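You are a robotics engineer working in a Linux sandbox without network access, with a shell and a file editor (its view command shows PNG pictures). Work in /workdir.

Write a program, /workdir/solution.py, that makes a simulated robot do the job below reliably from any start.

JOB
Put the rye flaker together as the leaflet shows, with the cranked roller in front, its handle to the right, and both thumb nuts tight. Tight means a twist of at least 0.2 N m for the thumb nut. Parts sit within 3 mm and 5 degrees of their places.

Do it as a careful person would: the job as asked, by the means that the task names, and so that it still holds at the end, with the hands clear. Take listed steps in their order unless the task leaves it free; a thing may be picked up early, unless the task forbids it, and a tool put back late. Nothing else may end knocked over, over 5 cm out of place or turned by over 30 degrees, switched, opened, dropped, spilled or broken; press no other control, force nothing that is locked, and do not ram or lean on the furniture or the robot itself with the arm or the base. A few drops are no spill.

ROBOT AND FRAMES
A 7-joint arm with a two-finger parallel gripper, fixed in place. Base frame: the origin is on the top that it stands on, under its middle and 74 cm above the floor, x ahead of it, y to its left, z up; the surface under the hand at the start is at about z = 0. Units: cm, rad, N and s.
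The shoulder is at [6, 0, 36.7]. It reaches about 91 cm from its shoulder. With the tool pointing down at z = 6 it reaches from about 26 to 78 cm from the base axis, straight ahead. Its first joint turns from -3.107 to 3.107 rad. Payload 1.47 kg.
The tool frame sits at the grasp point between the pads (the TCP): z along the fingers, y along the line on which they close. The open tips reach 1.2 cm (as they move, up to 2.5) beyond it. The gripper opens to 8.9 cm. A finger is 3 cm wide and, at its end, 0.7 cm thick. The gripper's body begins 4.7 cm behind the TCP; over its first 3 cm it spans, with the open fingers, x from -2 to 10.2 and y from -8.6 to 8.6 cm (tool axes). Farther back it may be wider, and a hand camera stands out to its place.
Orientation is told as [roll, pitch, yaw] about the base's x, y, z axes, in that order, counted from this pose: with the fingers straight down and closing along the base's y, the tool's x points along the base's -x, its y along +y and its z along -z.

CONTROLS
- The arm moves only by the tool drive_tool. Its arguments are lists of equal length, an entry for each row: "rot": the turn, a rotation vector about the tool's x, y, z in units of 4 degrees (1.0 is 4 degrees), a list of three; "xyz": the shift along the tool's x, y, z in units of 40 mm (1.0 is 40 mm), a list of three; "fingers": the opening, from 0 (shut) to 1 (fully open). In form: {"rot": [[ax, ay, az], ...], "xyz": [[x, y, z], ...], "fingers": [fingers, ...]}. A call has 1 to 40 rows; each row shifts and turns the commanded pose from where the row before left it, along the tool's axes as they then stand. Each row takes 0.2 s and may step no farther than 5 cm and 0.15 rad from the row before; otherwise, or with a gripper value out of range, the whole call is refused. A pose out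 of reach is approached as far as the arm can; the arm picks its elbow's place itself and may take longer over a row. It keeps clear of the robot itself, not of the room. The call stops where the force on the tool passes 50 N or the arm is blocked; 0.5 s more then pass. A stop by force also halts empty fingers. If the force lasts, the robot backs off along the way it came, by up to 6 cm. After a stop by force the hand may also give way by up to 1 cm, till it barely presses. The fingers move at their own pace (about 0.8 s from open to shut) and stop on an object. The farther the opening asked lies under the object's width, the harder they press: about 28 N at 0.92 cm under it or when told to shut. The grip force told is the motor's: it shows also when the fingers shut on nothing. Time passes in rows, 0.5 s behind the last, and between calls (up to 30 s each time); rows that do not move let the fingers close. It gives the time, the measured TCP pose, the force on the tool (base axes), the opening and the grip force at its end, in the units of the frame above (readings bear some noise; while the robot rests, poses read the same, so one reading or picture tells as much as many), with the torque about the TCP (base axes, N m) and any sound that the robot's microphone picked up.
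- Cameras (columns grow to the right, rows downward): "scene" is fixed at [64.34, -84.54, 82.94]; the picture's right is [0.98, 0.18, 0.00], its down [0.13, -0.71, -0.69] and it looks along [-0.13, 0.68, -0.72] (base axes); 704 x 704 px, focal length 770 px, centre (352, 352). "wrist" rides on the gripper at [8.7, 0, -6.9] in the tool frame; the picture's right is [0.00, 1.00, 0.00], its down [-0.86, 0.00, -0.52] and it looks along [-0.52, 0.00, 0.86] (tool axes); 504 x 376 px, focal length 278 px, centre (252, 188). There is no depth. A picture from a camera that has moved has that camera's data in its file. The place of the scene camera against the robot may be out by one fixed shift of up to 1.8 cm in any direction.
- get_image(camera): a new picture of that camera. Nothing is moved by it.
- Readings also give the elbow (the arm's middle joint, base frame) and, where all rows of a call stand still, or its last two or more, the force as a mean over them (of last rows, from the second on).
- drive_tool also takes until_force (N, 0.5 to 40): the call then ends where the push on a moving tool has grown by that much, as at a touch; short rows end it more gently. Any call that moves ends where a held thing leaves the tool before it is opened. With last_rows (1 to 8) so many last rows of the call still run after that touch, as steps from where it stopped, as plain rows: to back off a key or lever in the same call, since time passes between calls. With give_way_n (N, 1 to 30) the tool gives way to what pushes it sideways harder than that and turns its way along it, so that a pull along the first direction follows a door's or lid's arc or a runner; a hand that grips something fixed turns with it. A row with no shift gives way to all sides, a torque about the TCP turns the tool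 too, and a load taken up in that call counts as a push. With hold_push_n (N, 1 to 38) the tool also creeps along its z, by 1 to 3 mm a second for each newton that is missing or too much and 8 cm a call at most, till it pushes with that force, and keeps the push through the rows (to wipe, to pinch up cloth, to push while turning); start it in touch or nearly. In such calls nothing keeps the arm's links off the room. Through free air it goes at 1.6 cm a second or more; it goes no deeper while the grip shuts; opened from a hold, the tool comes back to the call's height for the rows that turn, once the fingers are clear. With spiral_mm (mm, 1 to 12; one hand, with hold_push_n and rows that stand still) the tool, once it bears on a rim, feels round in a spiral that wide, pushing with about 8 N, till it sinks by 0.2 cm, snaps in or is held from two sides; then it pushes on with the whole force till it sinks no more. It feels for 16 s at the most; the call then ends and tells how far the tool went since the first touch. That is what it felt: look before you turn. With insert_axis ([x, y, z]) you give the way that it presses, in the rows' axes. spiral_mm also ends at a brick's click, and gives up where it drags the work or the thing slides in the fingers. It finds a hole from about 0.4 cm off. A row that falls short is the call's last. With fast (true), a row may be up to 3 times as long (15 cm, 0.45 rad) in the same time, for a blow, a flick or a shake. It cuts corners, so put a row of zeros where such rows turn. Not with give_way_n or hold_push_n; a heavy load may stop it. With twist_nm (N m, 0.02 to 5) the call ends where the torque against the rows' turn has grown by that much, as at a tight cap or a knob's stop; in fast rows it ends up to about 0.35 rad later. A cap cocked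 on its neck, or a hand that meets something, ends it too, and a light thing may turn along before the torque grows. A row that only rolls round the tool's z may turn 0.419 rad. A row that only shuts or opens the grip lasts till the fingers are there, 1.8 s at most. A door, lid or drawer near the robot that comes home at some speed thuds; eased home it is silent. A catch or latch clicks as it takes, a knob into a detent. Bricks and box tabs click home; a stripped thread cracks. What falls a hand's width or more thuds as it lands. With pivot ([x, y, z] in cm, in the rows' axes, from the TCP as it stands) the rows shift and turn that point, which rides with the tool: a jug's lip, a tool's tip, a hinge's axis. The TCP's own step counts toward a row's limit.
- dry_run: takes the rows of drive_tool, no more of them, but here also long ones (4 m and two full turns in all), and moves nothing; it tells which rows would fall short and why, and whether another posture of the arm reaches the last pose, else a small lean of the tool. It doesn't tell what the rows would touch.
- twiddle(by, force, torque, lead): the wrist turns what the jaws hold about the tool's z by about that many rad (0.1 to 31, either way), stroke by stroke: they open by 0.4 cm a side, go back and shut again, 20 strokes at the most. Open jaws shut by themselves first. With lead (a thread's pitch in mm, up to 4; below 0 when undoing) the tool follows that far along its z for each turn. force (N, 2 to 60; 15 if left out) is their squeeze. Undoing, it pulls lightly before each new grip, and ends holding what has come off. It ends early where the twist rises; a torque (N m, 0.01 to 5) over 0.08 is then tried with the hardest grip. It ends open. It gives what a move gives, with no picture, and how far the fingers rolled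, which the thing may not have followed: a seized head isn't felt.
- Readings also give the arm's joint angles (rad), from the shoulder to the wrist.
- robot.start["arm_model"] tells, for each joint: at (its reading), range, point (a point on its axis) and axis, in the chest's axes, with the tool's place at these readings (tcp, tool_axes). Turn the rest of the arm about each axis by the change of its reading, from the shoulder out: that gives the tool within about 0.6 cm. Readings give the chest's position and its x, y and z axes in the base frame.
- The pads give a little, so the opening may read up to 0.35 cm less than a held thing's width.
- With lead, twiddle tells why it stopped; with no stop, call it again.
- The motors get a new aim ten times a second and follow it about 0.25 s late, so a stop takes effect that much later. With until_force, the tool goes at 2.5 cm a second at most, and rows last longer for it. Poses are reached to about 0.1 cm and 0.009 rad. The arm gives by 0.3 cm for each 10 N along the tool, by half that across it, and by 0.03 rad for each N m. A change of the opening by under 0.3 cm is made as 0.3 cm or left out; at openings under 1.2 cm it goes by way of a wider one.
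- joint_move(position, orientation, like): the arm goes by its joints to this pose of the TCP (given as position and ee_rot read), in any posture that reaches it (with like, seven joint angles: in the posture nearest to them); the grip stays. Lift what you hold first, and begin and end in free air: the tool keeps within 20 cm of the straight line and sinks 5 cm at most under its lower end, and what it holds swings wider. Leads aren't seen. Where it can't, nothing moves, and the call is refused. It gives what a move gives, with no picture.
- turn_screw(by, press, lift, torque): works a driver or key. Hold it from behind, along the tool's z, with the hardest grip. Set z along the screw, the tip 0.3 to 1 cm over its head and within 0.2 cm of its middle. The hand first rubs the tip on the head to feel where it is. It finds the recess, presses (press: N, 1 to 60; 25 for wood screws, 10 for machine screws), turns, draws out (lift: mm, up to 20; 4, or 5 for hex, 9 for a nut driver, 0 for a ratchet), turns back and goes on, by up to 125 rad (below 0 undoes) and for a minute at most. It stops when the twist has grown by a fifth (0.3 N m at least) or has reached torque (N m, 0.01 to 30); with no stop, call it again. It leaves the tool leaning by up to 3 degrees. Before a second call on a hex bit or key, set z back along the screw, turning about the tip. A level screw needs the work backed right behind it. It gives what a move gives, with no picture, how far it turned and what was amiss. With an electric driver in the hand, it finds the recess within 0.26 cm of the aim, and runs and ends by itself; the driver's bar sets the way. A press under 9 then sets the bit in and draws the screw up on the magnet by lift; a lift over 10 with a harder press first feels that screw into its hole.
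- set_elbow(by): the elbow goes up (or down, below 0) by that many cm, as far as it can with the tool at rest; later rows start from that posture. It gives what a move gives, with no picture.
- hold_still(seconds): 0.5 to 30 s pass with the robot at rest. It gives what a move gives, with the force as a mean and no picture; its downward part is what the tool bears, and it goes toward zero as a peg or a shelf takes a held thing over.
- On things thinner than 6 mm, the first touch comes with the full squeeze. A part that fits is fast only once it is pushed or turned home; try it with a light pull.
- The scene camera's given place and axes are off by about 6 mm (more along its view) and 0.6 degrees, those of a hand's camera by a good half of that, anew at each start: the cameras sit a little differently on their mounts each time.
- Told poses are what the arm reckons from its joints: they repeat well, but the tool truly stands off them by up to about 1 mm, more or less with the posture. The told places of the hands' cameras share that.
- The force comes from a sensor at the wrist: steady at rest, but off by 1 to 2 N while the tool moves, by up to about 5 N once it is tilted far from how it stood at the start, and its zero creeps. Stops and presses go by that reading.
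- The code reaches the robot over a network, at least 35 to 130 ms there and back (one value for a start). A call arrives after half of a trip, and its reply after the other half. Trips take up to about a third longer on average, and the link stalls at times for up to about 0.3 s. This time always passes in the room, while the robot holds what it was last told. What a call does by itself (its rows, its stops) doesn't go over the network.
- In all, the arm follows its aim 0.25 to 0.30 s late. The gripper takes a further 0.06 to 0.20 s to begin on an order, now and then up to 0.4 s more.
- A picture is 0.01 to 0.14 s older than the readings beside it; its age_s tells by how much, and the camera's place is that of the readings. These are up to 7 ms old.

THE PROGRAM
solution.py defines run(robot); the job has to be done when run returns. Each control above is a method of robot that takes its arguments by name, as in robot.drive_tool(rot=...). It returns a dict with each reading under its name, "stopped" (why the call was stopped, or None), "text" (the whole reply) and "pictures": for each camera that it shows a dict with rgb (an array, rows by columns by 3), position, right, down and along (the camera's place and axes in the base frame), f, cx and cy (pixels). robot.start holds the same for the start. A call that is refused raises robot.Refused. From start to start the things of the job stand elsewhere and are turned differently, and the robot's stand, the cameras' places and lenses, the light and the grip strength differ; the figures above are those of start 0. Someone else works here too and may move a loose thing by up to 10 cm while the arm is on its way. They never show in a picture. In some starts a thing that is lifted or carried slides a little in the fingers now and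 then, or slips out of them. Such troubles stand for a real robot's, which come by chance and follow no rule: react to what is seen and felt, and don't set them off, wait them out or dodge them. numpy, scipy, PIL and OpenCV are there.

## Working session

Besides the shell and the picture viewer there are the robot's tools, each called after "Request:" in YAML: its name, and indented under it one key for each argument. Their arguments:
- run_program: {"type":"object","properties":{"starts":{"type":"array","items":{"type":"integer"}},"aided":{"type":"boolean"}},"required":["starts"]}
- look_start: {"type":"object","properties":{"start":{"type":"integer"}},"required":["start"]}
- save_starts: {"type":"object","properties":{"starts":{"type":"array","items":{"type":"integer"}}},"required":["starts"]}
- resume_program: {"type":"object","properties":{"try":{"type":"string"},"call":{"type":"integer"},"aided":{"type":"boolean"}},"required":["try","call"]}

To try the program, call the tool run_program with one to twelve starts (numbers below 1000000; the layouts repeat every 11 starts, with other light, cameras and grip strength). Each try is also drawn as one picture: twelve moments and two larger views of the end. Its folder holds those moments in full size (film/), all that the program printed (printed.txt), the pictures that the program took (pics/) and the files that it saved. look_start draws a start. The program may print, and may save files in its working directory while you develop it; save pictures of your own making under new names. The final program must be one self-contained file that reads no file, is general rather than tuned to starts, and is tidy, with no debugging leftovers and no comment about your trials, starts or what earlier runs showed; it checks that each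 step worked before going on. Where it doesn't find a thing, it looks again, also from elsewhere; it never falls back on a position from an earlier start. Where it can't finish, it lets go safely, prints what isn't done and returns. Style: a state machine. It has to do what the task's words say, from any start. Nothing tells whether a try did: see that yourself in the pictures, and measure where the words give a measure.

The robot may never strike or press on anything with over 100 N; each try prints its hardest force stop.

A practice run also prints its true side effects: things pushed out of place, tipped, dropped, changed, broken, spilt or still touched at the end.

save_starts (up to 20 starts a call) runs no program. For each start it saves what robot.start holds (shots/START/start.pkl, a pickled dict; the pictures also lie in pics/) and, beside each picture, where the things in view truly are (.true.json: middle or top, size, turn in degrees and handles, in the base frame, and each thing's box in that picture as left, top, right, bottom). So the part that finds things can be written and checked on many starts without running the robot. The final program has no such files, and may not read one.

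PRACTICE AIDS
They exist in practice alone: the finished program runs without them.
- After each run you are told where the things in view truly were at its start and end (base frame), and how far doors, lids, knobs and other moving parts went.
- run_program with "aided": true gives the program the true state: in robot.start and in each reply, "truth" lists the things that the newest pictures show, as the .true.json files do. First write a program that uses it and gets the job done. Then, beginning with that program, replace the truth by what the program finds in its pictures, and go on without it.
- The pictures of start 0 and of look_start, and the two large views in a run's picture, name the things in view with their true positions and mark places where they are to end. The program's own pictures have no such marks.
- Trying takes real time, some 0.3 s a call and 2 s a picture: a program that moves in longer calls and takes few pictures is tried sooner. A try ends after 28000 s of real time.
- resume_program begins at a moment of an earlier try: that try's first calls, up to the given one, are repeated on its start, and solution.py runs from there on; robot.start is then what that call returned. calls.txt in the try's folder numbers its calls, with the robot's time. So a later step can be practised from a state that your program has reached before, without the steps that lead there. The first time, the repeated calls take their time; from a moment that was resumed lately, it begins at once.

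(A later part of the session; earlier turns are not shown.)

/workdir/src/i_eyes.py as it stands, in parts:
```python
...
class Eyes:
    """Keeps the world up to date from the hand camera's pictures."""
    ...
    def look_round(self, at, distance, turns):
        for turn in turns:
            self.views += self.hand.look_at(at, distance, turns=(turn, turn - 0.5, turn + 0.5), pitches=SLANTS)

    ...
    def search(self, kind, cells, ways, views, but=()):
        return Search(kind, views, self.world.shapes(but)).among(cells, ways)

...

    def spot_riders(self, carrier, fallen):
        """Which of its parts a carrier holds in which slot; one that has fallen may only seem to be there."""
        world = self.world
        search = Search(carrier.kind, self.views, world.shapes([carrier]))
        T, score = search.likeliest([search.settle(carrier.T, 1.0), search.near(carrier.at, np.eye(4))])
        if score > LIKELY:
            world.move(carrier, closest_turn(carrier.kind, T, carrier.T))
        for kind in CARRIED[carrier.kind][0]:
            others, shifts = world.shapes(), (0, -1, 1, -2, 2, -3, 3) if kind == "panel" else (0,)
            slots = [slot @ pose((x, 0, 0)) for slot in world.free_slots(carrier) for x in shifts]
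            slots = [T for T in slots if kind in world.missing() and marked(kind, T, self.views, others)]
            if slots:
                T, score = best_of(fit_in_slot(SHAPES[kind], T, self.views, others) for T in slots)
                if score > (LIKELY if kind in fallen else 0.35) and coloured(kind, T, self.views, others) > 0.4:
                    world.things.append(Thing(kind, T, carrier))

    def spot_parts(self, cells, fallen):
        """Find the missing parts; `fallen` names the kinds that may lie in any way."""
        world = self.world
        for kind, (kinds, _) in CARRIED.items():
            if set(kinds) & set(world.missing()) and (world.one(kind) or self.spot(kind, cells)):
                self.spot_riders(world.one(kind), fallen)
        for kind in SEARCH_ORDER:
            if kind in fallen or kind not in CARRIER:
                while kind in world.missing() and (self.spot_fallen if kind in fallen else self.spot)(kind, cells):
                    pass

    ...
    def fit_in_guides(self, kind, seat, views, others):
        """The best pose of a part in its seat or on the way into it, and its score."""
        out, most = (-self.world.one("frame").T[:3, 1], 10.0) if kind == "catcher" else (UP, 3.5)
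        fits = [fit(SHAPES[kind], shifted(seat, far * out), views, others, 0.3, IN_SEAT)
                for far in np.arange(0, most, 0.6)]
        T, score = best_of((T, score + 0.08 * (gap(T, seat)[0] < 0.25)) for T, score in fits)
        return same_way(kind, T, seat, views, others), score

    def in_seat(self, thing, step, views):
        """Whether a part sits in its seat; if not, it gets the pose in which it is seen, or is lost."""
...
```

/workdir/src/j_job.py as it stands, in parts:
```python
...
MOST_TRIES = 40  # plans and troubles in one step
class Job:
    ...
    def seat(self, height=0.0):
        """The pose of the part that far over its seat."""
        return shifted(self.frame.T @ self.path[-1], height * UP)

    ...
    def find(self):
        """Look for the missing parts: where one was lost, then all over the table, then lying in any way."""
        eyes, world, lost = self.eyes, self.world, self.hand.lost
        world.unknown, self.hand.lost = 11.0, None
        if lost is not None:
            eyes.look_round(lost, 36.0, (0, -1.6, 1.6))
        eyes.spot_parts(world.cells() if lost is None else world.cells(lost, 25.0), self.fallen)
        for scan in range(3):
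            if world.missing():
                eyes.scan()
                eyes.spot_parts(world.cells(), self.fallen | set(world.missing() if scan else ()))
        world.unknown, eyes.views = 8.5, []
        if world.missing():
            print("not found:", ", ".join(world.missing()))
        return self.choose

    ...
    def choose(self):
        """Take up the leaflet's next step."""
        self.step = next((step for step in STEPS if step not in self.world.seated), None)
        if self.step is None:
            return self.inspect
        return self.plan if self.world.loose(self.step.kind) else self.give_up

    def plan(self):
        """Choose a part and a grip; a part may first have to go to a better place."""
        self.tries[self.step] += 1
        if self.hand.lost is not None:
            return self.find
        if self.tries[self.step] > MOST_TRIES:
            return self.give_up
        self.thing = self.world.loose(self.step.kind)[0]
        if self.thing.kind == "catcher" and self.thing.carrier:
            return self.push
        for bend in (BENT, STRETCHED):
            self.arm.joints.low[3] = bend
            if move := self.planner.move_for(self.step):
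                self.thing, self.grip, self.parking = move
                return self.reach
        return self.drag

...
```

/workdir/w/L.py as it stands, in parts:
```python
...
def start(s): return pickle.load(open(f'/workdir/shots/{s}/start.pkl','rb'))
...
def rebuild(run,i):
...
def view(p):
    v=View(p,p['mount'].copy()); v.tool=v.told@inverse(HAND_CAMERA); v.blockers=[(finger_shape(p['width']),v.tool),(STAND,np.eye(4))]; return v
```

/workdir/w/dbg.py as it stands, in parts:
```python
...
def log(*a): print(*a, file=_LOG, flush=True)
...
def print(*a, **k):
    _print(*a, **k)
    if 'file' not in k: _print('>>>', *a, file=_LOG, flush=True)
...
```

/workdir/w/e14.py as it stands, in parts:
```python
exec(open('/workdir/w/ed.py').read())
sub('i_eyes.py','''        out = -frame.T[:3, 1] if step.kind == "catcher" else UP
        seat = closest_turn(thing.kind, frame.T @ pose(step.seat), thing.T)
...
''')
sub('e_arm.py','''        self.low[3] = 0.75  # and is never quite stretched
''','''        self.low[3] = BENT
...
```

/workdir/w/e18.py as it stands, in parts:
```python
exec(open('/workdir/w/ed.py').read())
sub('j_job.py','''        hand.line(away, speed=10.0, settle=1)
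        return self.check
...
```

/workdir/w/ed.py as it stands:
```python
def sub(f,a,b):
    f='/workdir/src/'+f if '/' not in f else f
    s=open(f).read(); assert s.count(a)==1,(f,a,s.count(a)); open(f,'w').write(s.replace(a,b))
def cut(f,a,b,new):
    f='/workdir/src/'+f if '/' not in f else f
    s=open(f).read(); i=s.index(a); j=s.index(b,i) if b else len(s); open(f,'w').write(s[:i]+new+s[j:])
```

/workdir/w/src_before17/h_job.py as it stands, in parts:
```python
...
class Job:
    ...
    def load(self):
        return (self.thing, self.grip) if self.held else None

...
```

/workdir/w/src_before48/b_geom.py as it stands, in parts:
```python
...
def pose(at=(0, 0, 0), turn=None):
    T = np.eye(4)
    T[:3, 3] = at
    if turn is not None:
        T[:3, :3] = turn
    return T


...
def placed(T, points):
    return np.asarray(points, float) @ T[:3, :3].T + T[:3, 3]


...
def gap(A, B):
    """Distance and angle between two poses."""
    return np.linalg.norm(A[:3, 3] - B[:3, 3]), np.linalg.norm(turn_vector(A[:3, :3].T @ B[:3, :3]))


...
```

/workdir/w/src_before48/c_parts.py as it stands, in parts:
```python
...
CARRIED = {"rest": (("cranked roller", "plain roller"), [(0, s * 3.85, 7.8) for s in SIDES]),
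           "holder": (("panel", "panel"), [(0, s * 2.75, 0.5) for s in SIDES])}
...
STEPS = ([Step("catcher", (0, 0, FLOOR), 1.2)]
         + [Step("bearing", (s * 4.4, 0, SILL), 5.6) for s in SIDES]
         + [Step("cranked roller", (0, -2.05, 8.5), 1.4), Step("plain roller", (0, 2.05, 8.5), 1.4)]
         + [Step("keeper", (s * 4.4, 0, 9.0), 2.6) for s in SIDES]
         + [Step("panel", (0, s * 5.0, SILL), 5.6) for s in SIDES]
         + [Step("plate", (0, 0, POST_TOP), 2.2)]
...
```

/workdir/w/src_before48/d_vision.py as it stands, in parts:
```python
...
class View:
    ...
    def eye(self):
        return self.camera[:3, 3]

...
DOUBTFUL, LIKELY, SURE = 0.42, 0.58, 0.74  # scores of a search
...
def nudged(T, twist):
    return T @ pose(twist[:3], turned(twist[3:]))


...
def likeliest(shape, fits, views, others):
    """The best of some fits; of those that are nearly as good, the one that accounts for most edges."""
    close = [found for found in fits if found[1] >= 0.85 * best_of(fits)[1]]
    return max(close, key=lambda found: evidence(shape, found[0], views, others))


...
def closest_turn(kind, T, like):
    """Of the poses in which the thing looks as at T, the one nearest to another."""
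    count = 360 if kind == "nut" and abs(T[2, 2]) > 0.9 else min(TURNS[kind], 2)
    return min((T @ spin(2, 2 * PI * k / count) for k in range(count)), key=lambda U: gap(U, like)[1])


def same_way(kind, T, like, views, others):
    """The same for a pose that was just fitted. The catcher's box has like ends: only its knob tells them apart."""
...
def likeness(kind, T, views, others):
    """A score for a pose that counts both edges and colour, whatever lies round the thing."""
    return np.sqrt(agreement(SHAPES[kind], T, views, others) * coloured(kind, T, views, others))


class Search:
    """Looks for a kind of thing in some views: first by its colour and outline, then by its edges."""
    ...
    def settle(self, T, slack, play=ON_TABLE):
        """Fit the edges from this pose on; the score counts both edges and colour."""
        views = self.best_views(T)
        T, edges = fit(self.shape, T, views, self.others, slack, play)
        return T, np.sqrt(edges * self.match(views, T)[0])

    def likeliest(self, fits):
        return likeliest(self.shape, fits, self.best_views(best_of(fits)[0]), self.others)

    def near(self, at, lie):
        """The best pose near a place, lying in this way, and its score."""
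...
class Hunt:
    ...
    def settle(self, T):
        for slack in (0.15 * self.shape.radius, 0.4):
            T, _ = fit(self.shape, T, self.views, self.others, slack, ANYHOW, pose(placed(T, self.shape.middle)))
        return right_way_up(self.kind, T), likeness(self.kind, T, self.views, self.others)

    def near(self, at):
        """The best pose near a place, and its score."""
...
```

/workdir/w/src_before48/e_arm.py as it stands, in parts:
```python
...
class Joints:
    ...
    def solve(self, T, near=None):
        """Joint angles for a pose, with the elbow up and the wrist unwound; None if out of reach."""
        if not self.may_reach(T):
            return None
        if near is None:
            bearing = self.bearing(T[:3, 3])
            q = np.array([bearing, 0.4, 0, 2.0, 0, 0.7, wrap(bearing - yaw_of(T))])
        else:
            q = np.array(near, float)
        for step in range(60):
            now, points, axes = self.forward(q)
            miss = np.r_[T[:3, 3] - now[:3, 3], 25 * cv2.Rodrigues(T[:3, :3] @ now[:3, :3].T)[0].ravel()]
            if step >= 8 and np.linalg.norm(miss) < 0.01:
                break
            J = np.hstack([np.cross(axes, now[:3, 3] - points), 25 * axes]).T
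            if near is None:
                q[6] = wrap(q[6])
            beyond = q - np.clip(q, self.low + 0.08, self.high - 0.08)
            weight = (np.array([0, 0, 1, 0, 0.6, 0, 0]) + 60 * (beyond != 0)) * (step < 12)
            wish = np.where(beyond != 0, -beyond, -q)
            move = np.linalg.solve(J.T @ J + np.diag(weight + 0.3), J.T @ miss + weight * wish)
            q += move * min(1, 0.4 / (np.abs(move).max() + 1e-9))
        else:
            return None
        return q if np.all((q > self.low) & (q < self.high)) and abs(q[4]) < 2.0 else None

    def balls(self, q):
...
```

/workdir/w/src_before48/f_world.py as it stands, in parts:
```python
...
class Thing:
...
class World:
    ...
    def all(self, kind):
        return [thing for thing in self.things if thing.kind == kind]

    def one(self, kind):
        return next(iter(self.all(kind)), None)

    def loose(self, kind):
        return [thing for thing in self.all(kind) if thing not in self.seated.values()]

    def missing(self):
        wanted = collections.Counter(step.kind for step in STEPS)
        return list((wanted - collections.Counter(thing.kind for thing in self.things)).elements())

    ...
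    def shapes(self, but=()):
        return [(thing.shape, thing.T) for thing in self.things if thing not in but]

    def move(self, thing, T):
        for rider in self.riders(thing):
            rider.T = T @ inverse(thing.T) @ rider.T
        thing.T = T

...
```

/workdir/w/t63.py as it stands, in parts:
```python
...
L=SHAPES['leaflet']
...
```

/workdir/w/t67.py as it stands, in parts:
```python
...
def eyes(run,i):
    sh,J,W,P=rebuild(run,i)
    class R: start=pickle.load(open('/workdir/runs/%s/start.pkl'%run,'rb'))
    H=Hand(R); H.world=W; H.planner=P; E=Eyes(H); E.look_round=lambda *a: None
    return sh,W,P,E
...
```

```bash
cd /workdir && cat > w/t86.py <<'E'
import glob,re,numpy as np
np.set_printoptions(precision=2,suppress=True,linewidth=170)
Q=[];S=[]
for f in sorted(glob.glob('/workdir/runs/0[3-4]*/log.txt')):
    for l in open(f):
        m=re.search(r'SWEEP True.*end \[([^\]]*)\]',l)
        if m: Q.append((f.split('/')[3],np.array(m.group(1).split(),float)))
        m=re.search(r'SHORT from \[([^\]]*)\]',l)
        if m: S.append((f.split('/')[3],np.array(m.group(1).split(),float),'body' in l))
q=np.array([a for _,a in Q]); print(len(q))
for j in range(7): print(j,np.percentile(q[:,j],[0,.1,.5,2,50,98,99.5,99.9,100]))
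for r,a in Q:
    if a[5]<-.3 or a[3]>2.95: print(r,a)
print('short')
for s in S: print(*s)
E
python3 w/t86.py | head -90; python3 -c "
import pickle,numpy as np
s=pickle.load(open('shots/0/start.pkl','rb')); print(np.array(s['arm_model']['range']))"
```

```text
2292
0 [-2.9  -2.6  -2.52 -1.96 -0.35  1.2   1.43  1.99  2.08]
1 [-0.6  -0.58 -0.58 -0.46  0.15  1.02  1.07  1.15  1.19]
2 [-0.59 -0.4  -0.2  -0.12  0.    0.14  0.3   0.43  0.64]
3 [0.76 0.8  0.88 1.06 2.17 2.87 3.03 3.06 3.06]
4 [-1.23 -1.07 -0.87 -0.51 -0.    0.58  0.82  1.4   1.69]
5 [-1.12 -0.97 -0.11  0.2   0.78  1.43  1.75  1.78  1.78]
6 [-2.95 -2.88 -2.68 -2.59  0.    2.57  2.9   2.9   2.96]
045_start74 [-1.9   0.45  0.15  2.56 -0.47 -0.63  0.01]
046_start78 [-0.43 -0.56 -0.    3.05  0.12  0.81  0.43]
046_start78 [-0.83  0.2   0.    2.84  1.34 -0.76 -0.14]
046_start78 [-2.89  0.16  0.64  3.02 -0.51 -0.47  2.96]
046_start78 [-0.78 -0.13  0.13  2.97 -0.34  0.15 -2.41]
046_start79 [ 0.28 -0.32  0.02  3.06 -0.44  0.67 -0.54]
046_start79 [ 0.29 -0.14  0.    2.96 -0.    0.33  2.58]
046_start80 [ 0.51 -0.33  0.08  2.97 -0.28  0.79 -0.48]
046_start82 [-1.42 -0.39  0.    3.05  0.    0.48  1.99]
046_start83 [-0.27 -0.27 -0.    2.96  0.    0.45  2.01]
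046_start86 [-0.33 -0.47  0.    3.02 -0.    0.59 -2.37]
046_start86 [ 0.33 -0.24 -0.1   3.    0.43  0.64  0.55]
046_start87 [ 0.53 -0.24 -0.    3.05 -0.    0.33  2.64]
047_start83 [-0.26 -0.27 -0.    2.96  0.    0.45  2.02]
047_start89 [-0.43 -0.45 -0.01  3.06  0.13  0.69  0.41]
047_start90 [ 0.27 -0.32  0.03  3.06 -0.44  0.67 -0.54]
047_start90 [ 0.29 -0.14  0.    2.96 -0.    0.33 -1.55]
047_start91 [ 0.52 -0.33  0.08  2.97 -0.28  0.79 -0.47]
047_start94 [-0.26 -0.26 -0.    2.96  0.    0.45  2.02]
047_start95 [ 0.32  0.48 -0.13  2.67  1.01 -0.74 -0.15]
047_start97 [-0.33 -0.47  0.    3.02 -0.    0.59 -2.36]
047_start97 [ 0.34 -0.24 -0.1   3.    0.44  0.64  0.56]
047_start98 [ 0.54 -0.35  0.    3.05 -0.    0.45  0.67]
047_start98 [ 0.54 -0.24  0.    3.05 -0.    0.33 -2.47]
048_start100 [-0.42 -0.55 -0.01  3.04  0.11  0.8   0.44]
048_start101 [ 0.28 -0.32  0.02  3.06 -0.44  0.67 -0.54]
048_start101 [ 0.29 -0.15  0.    2.96 -0.    0.33  1.52]
048_start102 [ 0.51 -0.33  0.08  2.97 -0.28  0.79 -0.48]
048_start103 [ 0.51  0.55  0.01  2.81 -0.06 -1.12 -0.02]
048_start104 [-1.42 -0.39 -0.    3.05 -0.    0.48 -1.15]
048_start105 [-0.27 -0.26 -0.    2.96  0.    0.45  2.  ]
048_start81 [ 0.43 -0.11 -0.04  3.    1.69 -1.06 -0.29]
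048_start81 [ 0.6   0.98 -0.14  2.97  1.15 -1.07  0.95]
048_start81 [-0.19  0.07 -0.03  2.98  1.1  -0.62 -0.13]
048_start93 [-1.42 -0.39  0.    3.05 -0.    0.48  1.99]
short
046_start78 [ 0.05  0.47  0.01  2.36 -0.02  0.31 -0.56] False
046_start78 [-0.67  0.89 -0.01  1.62  0.01  0.63 -0.78] False
046_start78 [-0.71  0.54 -0.02  2.25  0.03  0.36  1.34] False
046_start78 [-0.62  0.28  0.01  2.8   0.02  0.07  2.24] False
046_start78 [-0.84  0.35 -0.    2.63 -1.81  0.04 -1.12] False
046_start81 [ 0.44  0.84  0.01  1.64 -0.02  0.66  0.43] False
047_start90 [ 0.71  0.46  0.01  2.54 -0.03  0.15 -0.13] False
047_start95 [-0.34  0.3   0.02  2.03 -0.01  0.82 -1.85] False
047_start95 [-0.11  1.1  -0.04  1.18 -0.04  0.7   0.38] False
047_start95 [-0.08  1.12 -0.07  1.15 -0.07  0.73  0.39] False
047_start95 [-0.39  0.47  0.01  2.38 -0.01  0.29 -1.44] False
047_start95 [-0.37  0.68  0.03  1.97 -0.03  0.49 -1.61] False
047_start98 [ 0.49  1.09  0.    1.17 -0.01  0.89 -0.33] False
048_start100 [-0.97  0.05 -0.06  2.77  0.02  0.32 -0.91] False
048_start105 [-0.51  1.21 -0.03  0.95  0.04  0.99  0.  ] False
048_start105 [-0.34  1.1  -0.03  1.19 -0.01  0.68  0.23] False
048_start106 [-0.38  0.37 -0.    2.6  -0.01  0.18 -2.27] False
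048_start106 [-0.53  0.62  0.21  1.8   0.56  1.24  0.7 ] False
048_start106 [-0.41  0.48  0.03  2.37 -0.03  0.3  -1.81] False
048_start81 [ 2.39 -0.69 -2.25  3.01  1.23 -1.65  0.13] True
048_start81 [ 2.39 -0.69 -2.25  3.01  1.23 -1.65  0.14] True
048_start81 [ 2.31 -0.6  -2.13  3.03  1.3  -1.59  0.08] True
048_start81 [ 2.31 -0.6  -2.13  3.03  1.3  -1.58  0.08] True
048_start81 [ 2.32 -0.6  -2.13  3.03  1.3  -1.59  0.08] True
048_start93 [-0.56  0.43 -0.01  2.46  0.02  0.24  0.3 ] False
[[-3.05433  3.05433]
 [-2.02458  2.05949]
 [-3.05433  3.05433]
 [-0.05236  3.15905]
 [-3.05433  3.05433]
 [-1.65806  3.10669]
 [-3.05433  3.05433]]
```

```bash
cd /workdir && cp -r src w/src_before49 && python3 - <<'E'
exec(open('w/ed.py').read())
sub('e_arm.py','''        return q if np.all((q > self.low) & (q < self.high)) and abs(q[4]) < 2.0 else None
''','''        folded = q[3] - q[5] > 3.65  # elbow and wrist together bring the hand back to the upper arm
        return q if np.all((q > self.low) & (q < self.high)) and abs(q[4]) < 2.0 and not folded else None
''')
cut('i_eyes.py','''    def spot_riders(self''','''        for kind in CARRIED[carrier.kind][0]:''','''    def refresh(self, thing):
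        """Follow an upright thing that may have been nudged."""
        search = Search(thing.kind, self.views, self.world.shapes([thing]))
        T, score = search.likeliest([search.settle(thing.T, 1.0), search.near(thing.at, np.eye(4))])
        if score > LIKELY:
            self.world.move(thing, closest_turn(thing.kind, T, thing.T))

    def spot_riders(self, carrier, fallen):
        """Which of its parts a carrier holds in which slot; one that has fallen may only seem to be there."""
        world = self.world
        self.refresh(carrier)
''')
sub('i_eyes.py','''    def spot_parts(self, cells, fallen):''','''    def spot_in_guides(self, step):
        """Add a step's part to the world if it has slipped into its own guides."""
        frame, others = self.world.one("frame"), self.world.shapes()
        T, _ = self.fit_in_guides(step.kind, frame.T @ pose(step.seat), self.views, others)
        if likeness(step.kind, T, self.views, others) > LIKELY:
            thing = Thing(step.kind, T, frame)
            self.world.things.append(thing)
            if step.kind not in ("catcher", "nut") and self.in_seat(thing, step, self.views):
                self.world.seated[step] = thing

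    def look_into_loss(self, at, step):
        """Look round the place where a thing went missing: it may have nudged its neighbours or found its seat."""
        world = self.world
        self.look_round(at, 36.0, (0, -1.6, 1.6))
        for thing in world.things:
            upright_alone = not (thing.carrier or thing.fallen or thing.kind in ("frame", "leaflet"))
            if upright_alone and np.linalg.norm(thing.at - at) < 20:
                self.refresh(thing)
        if step.kind in world.missing() and np.linalg.norm(world.one("frame").at - at) < 15:
            self.spot_in_guides(step)

    def spot_parts(self, cells, fallen):''')
sub('j_job.py','''            eyes.look_round(lost, 36.0, (0, -1.6, 1.6))
''','''            eyes.look_into_loss(lost, self.step)
''')
sub('j_job.py','''        return self.plan if self.world.loose(self.step.kind) else self.give_up
''','''        return self.plan if self.world.loose(self.step.kind) or self.hand.lost is not None else self.give_up
''')
E
grep -n "lost" src/*.py; sed -n '/^class Search/,/^class Hunt/p' src/d_vision.py
```

```text
src/h_hand.py:24:        self.lost = None  # where a thing went missing
src/h_hand.py:28:        self.lost = where * (1, 1, 0)
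src/i_eyes.py:235:        """Whether a part sits in its seat; if not, it gets the pose in which it is seen, or is lost."""
src/j_job.py:75:        """Look for the missing parts: where one was lost, then all over the table, then lying in any way."""
src/j_job.py:76:        eyes, world, lost = self.eyes, self.world, self.hand.lost
src/j_job.py:77:        world.unknown, self.hand.lost = 11.0, None
src/j_job.py:78:        if lost is not None:
src/j_job.py:79:            eyes.look_into_loss(lost, self.step)
src/j_job.py:80:        eyes.spot_parts(world.cells() if lost is None else world.cells(lost, 25.0), self.fallen)
src/j_job.py:97:        return self.plan if self.world.loose(self.step.kind) or self.hand.lost is not None else self.give_up
src/j_job.py:102:        if self.hand.lost is not None:
class Search:
    """Looks for a kind of thing in some views: first by its colour and outline, then by its edges."""

    def __init__(self, kind, views, others=()):
        self.kind, self.shape, self.others = kind, SHAPES[kind], list(others)
        self.layers = {}
        for view in views:
            table = view.paint("table")
            own = 0.3 * ~table + 0.7 * view.paint(COLOURS[kind])
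            mark = view.paint(MARKS[kind][0]) if kind in MARKS else table
            layers = np.dstack([np.ones_like(own), own, table, mark]) * view.uncovered(others)[..., None]
            self.layers[view] = layers.astype(np.float32)
        self.rim = 0.5 + 0.1 * self.shape.radius
        points = np.random.default_rng(0).uniform(self.shape.low - self.rim, self.shape.high + self.rim, (6000, 3))
        outside = self.shape.distance(points) / self.rim
        self.inner, self.outer = points[outside < 0][:60], points[(outside > 0.4) & (outside < 1)][:200]

    def best_views(self, T):
        """The few views that show most of a thing at this pose."""
        shown = {view: pick(layers, view.project(placed(T, self.inner)))[:, 0].mean() ** 2
                 / np.linalg.norm(view.eye - T[:3, 3]) for view, layers in self.layers.items()}
        return sorted(shown, key=shown.get)[-4:]

    def shares(self, views, points_for, shifts):
        """For each shift, the shares of the points that show the thing's colour, the table and the mark."""
        total = np.full((len(shifts), 4), (4.0, 0, 0, 0))
        for view in views:
            total += pick(self.layers[view], view.project(points_for(view) + shifts[:, None])).sum(1)
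        return (total[:, 1:] / total[:, :1]).T

    def match(self, views, T, shifts=np.zeros((1, 3))):
        """How well the thing's colour lies inside its outline and the table's round it."""
        def around(view):
            missed = np.isinf(self.shape.crossing(placed(inverse(T), view.eye), self.outer, 0.3 * self.rim))
            return placed(T, self.outer[missed])

        score = self.shares(views, lambda view: placed(T, self.inner), shifts)[0]
        score *= 0.3 + 0.7 * self.shares(views, around, shifts)[1]
        if self.kind in MARKS:
            spot = placed(T, mark_points(self.kind))
            score *= 0.65 + 0.5 * self.shares(views, lambda view: spot, shifts)[2]
        return score

    def has_gone(self, T):
        """Whether the table shows where the thing should be."""
        return self.shares(self.layers, lambda view: placed(T, self.inner), np.zeros((1, 3)))[1, 0] > 0.65

    def settle(self, T, slack, play=ON_TABLE):
        """Fit the edges from this pose on; the score counts both edges and colour."""
        views = self.best_views(T)
        T, edges = fit(self.shape, T, views, self.others, slack, play)
        return T, np.sqrt(edges * self.match(views, T)[0])

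    def likeliest(self, fits):
        return likeliest(self.shape, fits, self.best_views(best_of(fits)[0]), self.others)

    def near(self, at, lie):
        """The best pose near a place, lying in this way, and its score."""
        steps = np.linspace(-1, 1, 11) * (0.5 + 0.45 * self.shape.radius)
        shifts = np.array([(x, y, 0) for x in steps for y in steps])
        turns = TURNS[self.kind] if abs(lie[2, 2]) > 0.9 else 1
        views, tried = self.best_views(pose(at) @ lie), []
        for yaw in np.arange(0, 2 * PI / turns, self.rim / self.shape.radius):
            T = upright(at[0], at[1], yaw) @ lie
            scores = self.match(views, T, shifts)
            tried.append((scores.max(), yaw, shifted(T, shifts[scores.argmax()])))
        tried.sort(key=lambda t: -t[0])
        best, yaws = (tried[0][2], 0.0), []
        for score, yaw, T in tried:
            fresh = all(abs(wrap((yaw - y) * turns)) / turns > 0.6 for y in yaws)
            if score > max(0.25, 0.7 * tried[0][0]) and fresh and len(yaws) < 4:
                yaws.append(yaw)
                best = best_of([best, self.settle(T, 0.8 * self.rim)])
        return best

    def among(self, cells, ways):
        """The best pose, lying in one of these ways, at the cells that have most of the thing's colour."""
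        cloud = np.array([placed(spin(2, 2.4 * k) @ ways[k % len(ways)], p) for k, p in enumerate(self.inner[:24])])
        ring = circle(np.zeros(3), UP, self.shape.radius + 2, 12)[0]
        votes = self.shares(self.layers, lambda view: cloud, cells)[0]
        votes *= np.minimum(0.3 + self.shares(self.layers, lambda view: ring, cells)[1], 1)
        best = (np.eye(4), 0.0)
        for _ in range(5):
            if best[1] > SURE or votes.max() < 0.25:
                break
            at = cells[votes.argmax()]
            best = best_of([best, self.likeliest([self.near(at, lie) for lie in ways])])
            votes[np.linalg.norm(cells - at, axis=1) < self.shape.radius] = 0
        return best


class Hunt:
```

```bash
cd /workdir && grep -n -A22 "^def same_way" src/d_vision.py; grep -n -A12 "^def likeliest\|^def likeness" src/d_vision.py;  grep -n -A8 "^def closest_turn" src/*.py
```

```text
304:def same_way(kind, T, like, views, others):
305-    """The same for a pose that was just fitted. The catcher's box has like ends: only its knob tells them apart."""
306-    def merit(U):
307-        knob = painted(MARKS[kind][0], placed(U, mark_points(kind)), views, others)
308-        return 40 * knob + evidence(SHAPES[kind], U, views, others) + 6 * U[:3, 1] @ like[:3, 1]
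309-
310-    if kind != "catcher":
311-        return closest_turn(kind, T, like)
312-    T = turned_over(T) if T[:3, 2] @ like[:3, 2] < -0.7 else T
313-    return max((T, T @ spin(2, PI)), key=merit)
314-
315-
316-def fit_in_slot(shape, T, views, others):
317-    """Fit a part that sits in a slot, or has come down a little askew on it."""
318-    askew, score = fit(shape, T, views, others, 0.8, IN_SEAT, T)
319-    return best_of([fit(shape, T, views, others, 0.4, IN_SLOT, T), (askew, score - 0.12)])
320-
321-
322-def likeness(kind, T, views, others):
323-    """A score for a pose that counts both edges and colour, whatever lies round the thing."""
324-    return np.sqrt(agreement(SHAPES[kind], T, views, others) * coloured(kind, T, views, others))
325-
326-
259:def likeliest(shape, fits, views, others):
260-    """The best of some fits; of those that are nearly as good, the one that accounts for most edges."""
261-    close = [found for found in fits if found[1] >= 0.85 * best_of(fits)[1]]
262-    return max(close, key=lambda found: evidence(shape, found[0], views, others))
263-
264-
265-def painted(paint, points, views, others):
266-    """The share of these points, where they are in sight, that show a colour."""
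267-    shown = np.concatenate([pick(np.float32(view.paint(paint)), view.project(points[view.sees(points, others)]))
268-                            for view in views])
269-    return shown.sum() / (len(shown) + 3)
270-
271-
--
322:def likeness(kind, T, views, others):
323-    """A score for a pose that counts both edges and colour, whatever lies round the thing."""
324-    return np.sqrt(agreement(SHAPES[kind], T, views, others) * coloured(kind, T, views, others))
325-
326-
327-class Search:
328-    """Looks for a kind of thing in some views: first by its colour and outline, then by its edges."""
329-
330-    def __init__(self, kind, views, others=()):
331-        self.kind, self.shape, self.others = kind, SHAPES[kind], list(others)
332-        self.layers = {}
333-        for view in views:
334-            table = view.paint("table")
src/d_vision.py:298:def closest_turn(kind, T, like):
src/d_vision.py-299-    """Of the poses in which the thing looks as at T, the one nearest to another."""
src/d_vision.py-300-    count = 360 if kind == "nut" and abs(T[2, 2]) > 0.9 else min(TURNS[kind], 2)
src/d_vision.py-301-    return min((T @ spin(2, 2 * PI * k / count) for k in range(count)), key=lambda U: gap(U, like)[1])
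src/d_vision.py-302-
src/d_vision.py-303-
src/d_vision.py-304-def same_way(kind, T, like, views, others):
src/d_vision.py-305-    """The same for a pose that was just fitted. The catcher's box has like ends: only its knob tells them apart."""
src/d_vision.py-306-    def merit(U):
```

```bash
cd /workdir && python3 - <<'E'
exec(open('w/ed.py').read())
sub('i_eyes.py','''            self.world.move(thing, closest_turn(thing.kind, T, thing.T))

    def spot_riders''','''            self.world.move(thing, same_way(thing.kind, T, thing.T, self.views, search.others))

    def spot_riders''')
sub('j_job.py','''        if self.hand.lost is not None:
            return self.find
        if self.tries[self.step] > MOST_TRIES:
            return self.give_up
''','''        if self.tries[self.step] > MOST_TRIES:
            return self.give_up
        if self.hand.lost is not None:
            return self.find
''')
E
cat > w/t87.py <<'E'
exec(open('/workdir/w/L.py').read())
import types
# refresh of the neighbours in the three pictures after a loss, against where they were measured next
for r in sorted(glob.glob('/workdir/runs/04[5-8]_*/shots.pkl'))[int(sys.argv[1])::2]:
    run=r.split('/')[3]; sh=load(run+'/')
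    if 'things' not in sh[-1]: continue
    for i,p in enumerate(sh[:-3]):
        if p['state']=='find' and sh[i-1]['state'] not in ('find','calibrate') and sh[i+2]['state']=='find':
            _,J,W,P=rebuild(run,i); views=[view(o) for o in sh[i:i+3]]
            eyes=Eyes(types.SimpleNamespace(world=W)); eyes.views=views
            v=views[0]; ax=(v.told@np.eye(4))[:3,2]; at=placed(v.told,(0,-3.6,36))*(1,1,0)
            for k,t in enumerate(list(W.things)):
                if t.carrier or t.kind in ('frame','leaflet') or t.T[2,2]<.99 or np.linalg.norm(t.at-at)>20: continue
                old=t.T; t0=time.process_time(); eyes.refresh(t)
                later=None
                for o in sh[i+3:]:
                    c=[T for kk,T in o['things'] if kk==t.kind and gap(T,old)[0]<5]
                    if c and max(gap(c[0],old))>1e-6: later=c[0]; break
                g=gap(old,t.T)
                print(run,i,t.kind,'moved %.2f %.2f'%g,'' if later is None else 'later: old %.2f %.2f new %.2f %.2f'%(*gap(old,later),*gap(t.T,later)),'%.1fs'%(time.process_time()-t0),'<<<' if g[0]>.3 or g[1]>.1 else '',flush=True)
E
(python3 w/t87.py 0 > w/o0.txt 2>&1 & python3 w/t87.py 1 > w/o1.txt 2>&1; wait); cat w/o0.txt w/o1.txt | wc -l; cat w/o0.txt w/o1.txt | grep -a "<<<\|Error\|line"; head -5 w/o0.txt
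```

```text
47
048_start81 19 holder moved 2.01 0.11 later: old 1.85 0.09 new 0.25 0.01 0.9s <<<
048_start81 114 rest moved 2.64 0.15  1.3s <<<
046_start79 30 rest moved 0.04 0.00 later: old 0.11 0.00 new 0.12 0.00 1.2s 
046_start79 30 nut moved 0.03 0.00 later: old 0.12 0.01 new 0.11 0.01 0.3s 
046_start81 66 holder moved 0.03 0.00 later: old 0.05 0.01 new 0.07 0.00 0.7s 
046_start81 137 rest moved 0.01 0.01  0.9s 
046_start83 26 holder moved 0.17 0.00 later: old 0.02 0.00 new 0.16 0.00 0.7s 
```

```bash
cd /workdir && cat > w/t88.py <<'E'
exec(open('/workdir/w/L.py').read())
import types
for r in sorted(glob.glob('/workdir/runs/04[0-8]_*/shots.pkl'))[int(sys.argv[1])::2]:
    run=r.split('/')[3]; sh=load(run+'/')
    if 'things' not in sh[-1]: continue
    for i,p in enumerate(sh[:-3]):
        if p['state']=='find' and sh[i-1]['state'] not in ('find','calibrate') and sh[i+2]['state']=='find':
            _,J,W,P=rebuild(run,i); views=[view(o) for o in sh[i:i+3]]
            eyes=Eyes(types.SimpleNamespace(world=W)); eyes.views=views
            at=placed(views[0].told,(0,-3.6,36))*(1,1,0)
            step=next((s for s in STEPS if s not in W.seated),None)
            if step and step.kind in W.missing():
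                d=np.linalg.norm(W.one('frame').at-at)
                if d<15:
                    n=len(W.things); eyes.spot_in_guides(step)
                    print(run,i,step.kind,'d %.1f'%d,'ADDED' if len(W.things)>n else '-','SEATED' if step in W.seated else '',flush=True)
E
(python3 w/t88.py 0 > w/o0.txt 2>&1 & python3 w/t88.py 1 > w/o1.txt 2>&1; wait); cat w/o0.txt w/o1.txt; awk 'length>120' src/*.py
```

```text
046_start79 30 bearing d 5.2 - 
047_start95 129 nut d 14.0 - 
046_start78 137 nut d 13.5 - 
046_start78 145 nut d 13.3 - 
047_start90 38 bearing d 6.0 - 
048_start103 113 hopper d 0.2 ADDED SEATED
```

```bash
cd /workdir && (for s in 0 2 4 6 8 10; do python3 w/t9.py $s; done > w/o0.txt 2>&1 & for s in 1 3 5 7 9; do python3 w/t9.py $s; done > w/o1.txt 2>&1; wait); cat w/o0.txt w/o1.txt | wc -l; grep -a "FAIL\|NOROUTE\|Error" w/o0.txt w/o1.txt; tail -5 w/o0.txt | cut -c1-200
```

```text
11
 2 catc p0 w5.6 y-6.0,-6.0 7s | bear p0 w1.6 1s | bear p0 w1.6 1s | cran p0 w4.0 1s | plai p0 w3.0 2s | keep p0 w1.6 1s | keep p0 w1.6 1s | pane p0 w0.4 1s | pane p0 w0.4 1s | bend4,2 plat p20 w3.9 2s
 4 catc p20 w5.6 y-7.7,-5.0 7s | bear p0 w1.6 1s | bear p0 w1.6 1s | cran p0 w4.0 1s | plai p0 w3.0 1s | keep p0 w1.6 1s | (park keep p30 w7.9) keep p0 w1.6 3s | pane p0 w0.4 1s | pane p0 w0.4 1s | pl
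 6 (park catc p0 w5.6) catc p0 w5.6 y-9.5,-6.0 22s | bear p0 w1.6 1s | bear p10 w1.6 1s | cran p0 w4.0 1s | plai p0 w3.0 1s | keep p10 w1.6 1s | keep p0 w1.6 1s | pane p0 w0.4 1s | pane p0 w0.4 1s | b
 8 (park catc p30 w2.2) catc p0 w5.6 y-11.9,-6.0 18s | bear p0 w1.6 1s | bear p0 w1.6 1s | (park nut p10 w2.6) cran p0 w4.0 8s | plai p0 w3.0 1s | keep p0 w1.6 1s | keep p0 w1.6 1s | pane p0 w0.4 1s |
 10 (park catc p10 w5.6) detour catc p0 w5.6 y-11.9,-6.0 25s | bear p0 w1.6 1s | bear p0 w1.6 1s | bend6,2 cran p20 w3.0 2s | plai p10 w3.0 1s | keep p0 w1.6 1s | keep p0 w1.6 0s | pane p0 w0.4 0s | p
```

```bash
cd /workdir && python3 build.py && wc solution.py && python3 -m pyflakes solution.py 2>&1 | head; python3 - <<'E'
import ast,re,collections
s=open('solution.py').read(); t=ast.parse(s)
words=collections.Counter(re.findall(r'[A-Za-z_]\w*',s))
for n in ast.walk(t):
    if isinstance(n,(ast.FunctionDef,ast.ClassDef)) and words[n.name]<2: print('unused',n.name)
    if isinstance(n,ast.Name) and isinstance(n.ctx,ast.Store) and words[n.id]<2: print('unused',n.id)
E
grep -n "open(\|pickle\|truth\|debug" solution.py; cat src/a_head.py; cp solution.py w/clean49.py
```

```text
  2591  16046 128493 solution.py
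python3.13: No module named pyflakes
"""Put the rye flaker together as its leaflet shows.

Lengths are in cm, angles in rad, forces in N. A pose is a 4 x 4 matrix in the base frame.
The parts are found by their colours and measured by fitting their edges in the hand camera's
pictures. A state machine (class Job) takes them through the leaflet's steps.
"""
import collections
import contextlib
import copy
import functools
import heapq
import itertools

import cv2
import numpy as np
from scipy import ndimage
from scipy.spatial import ConvexHull
from scipy.spatial.transform import Rotation

PI = np.pi
UP = np.array([0.0, 0.0, 1.0])
```

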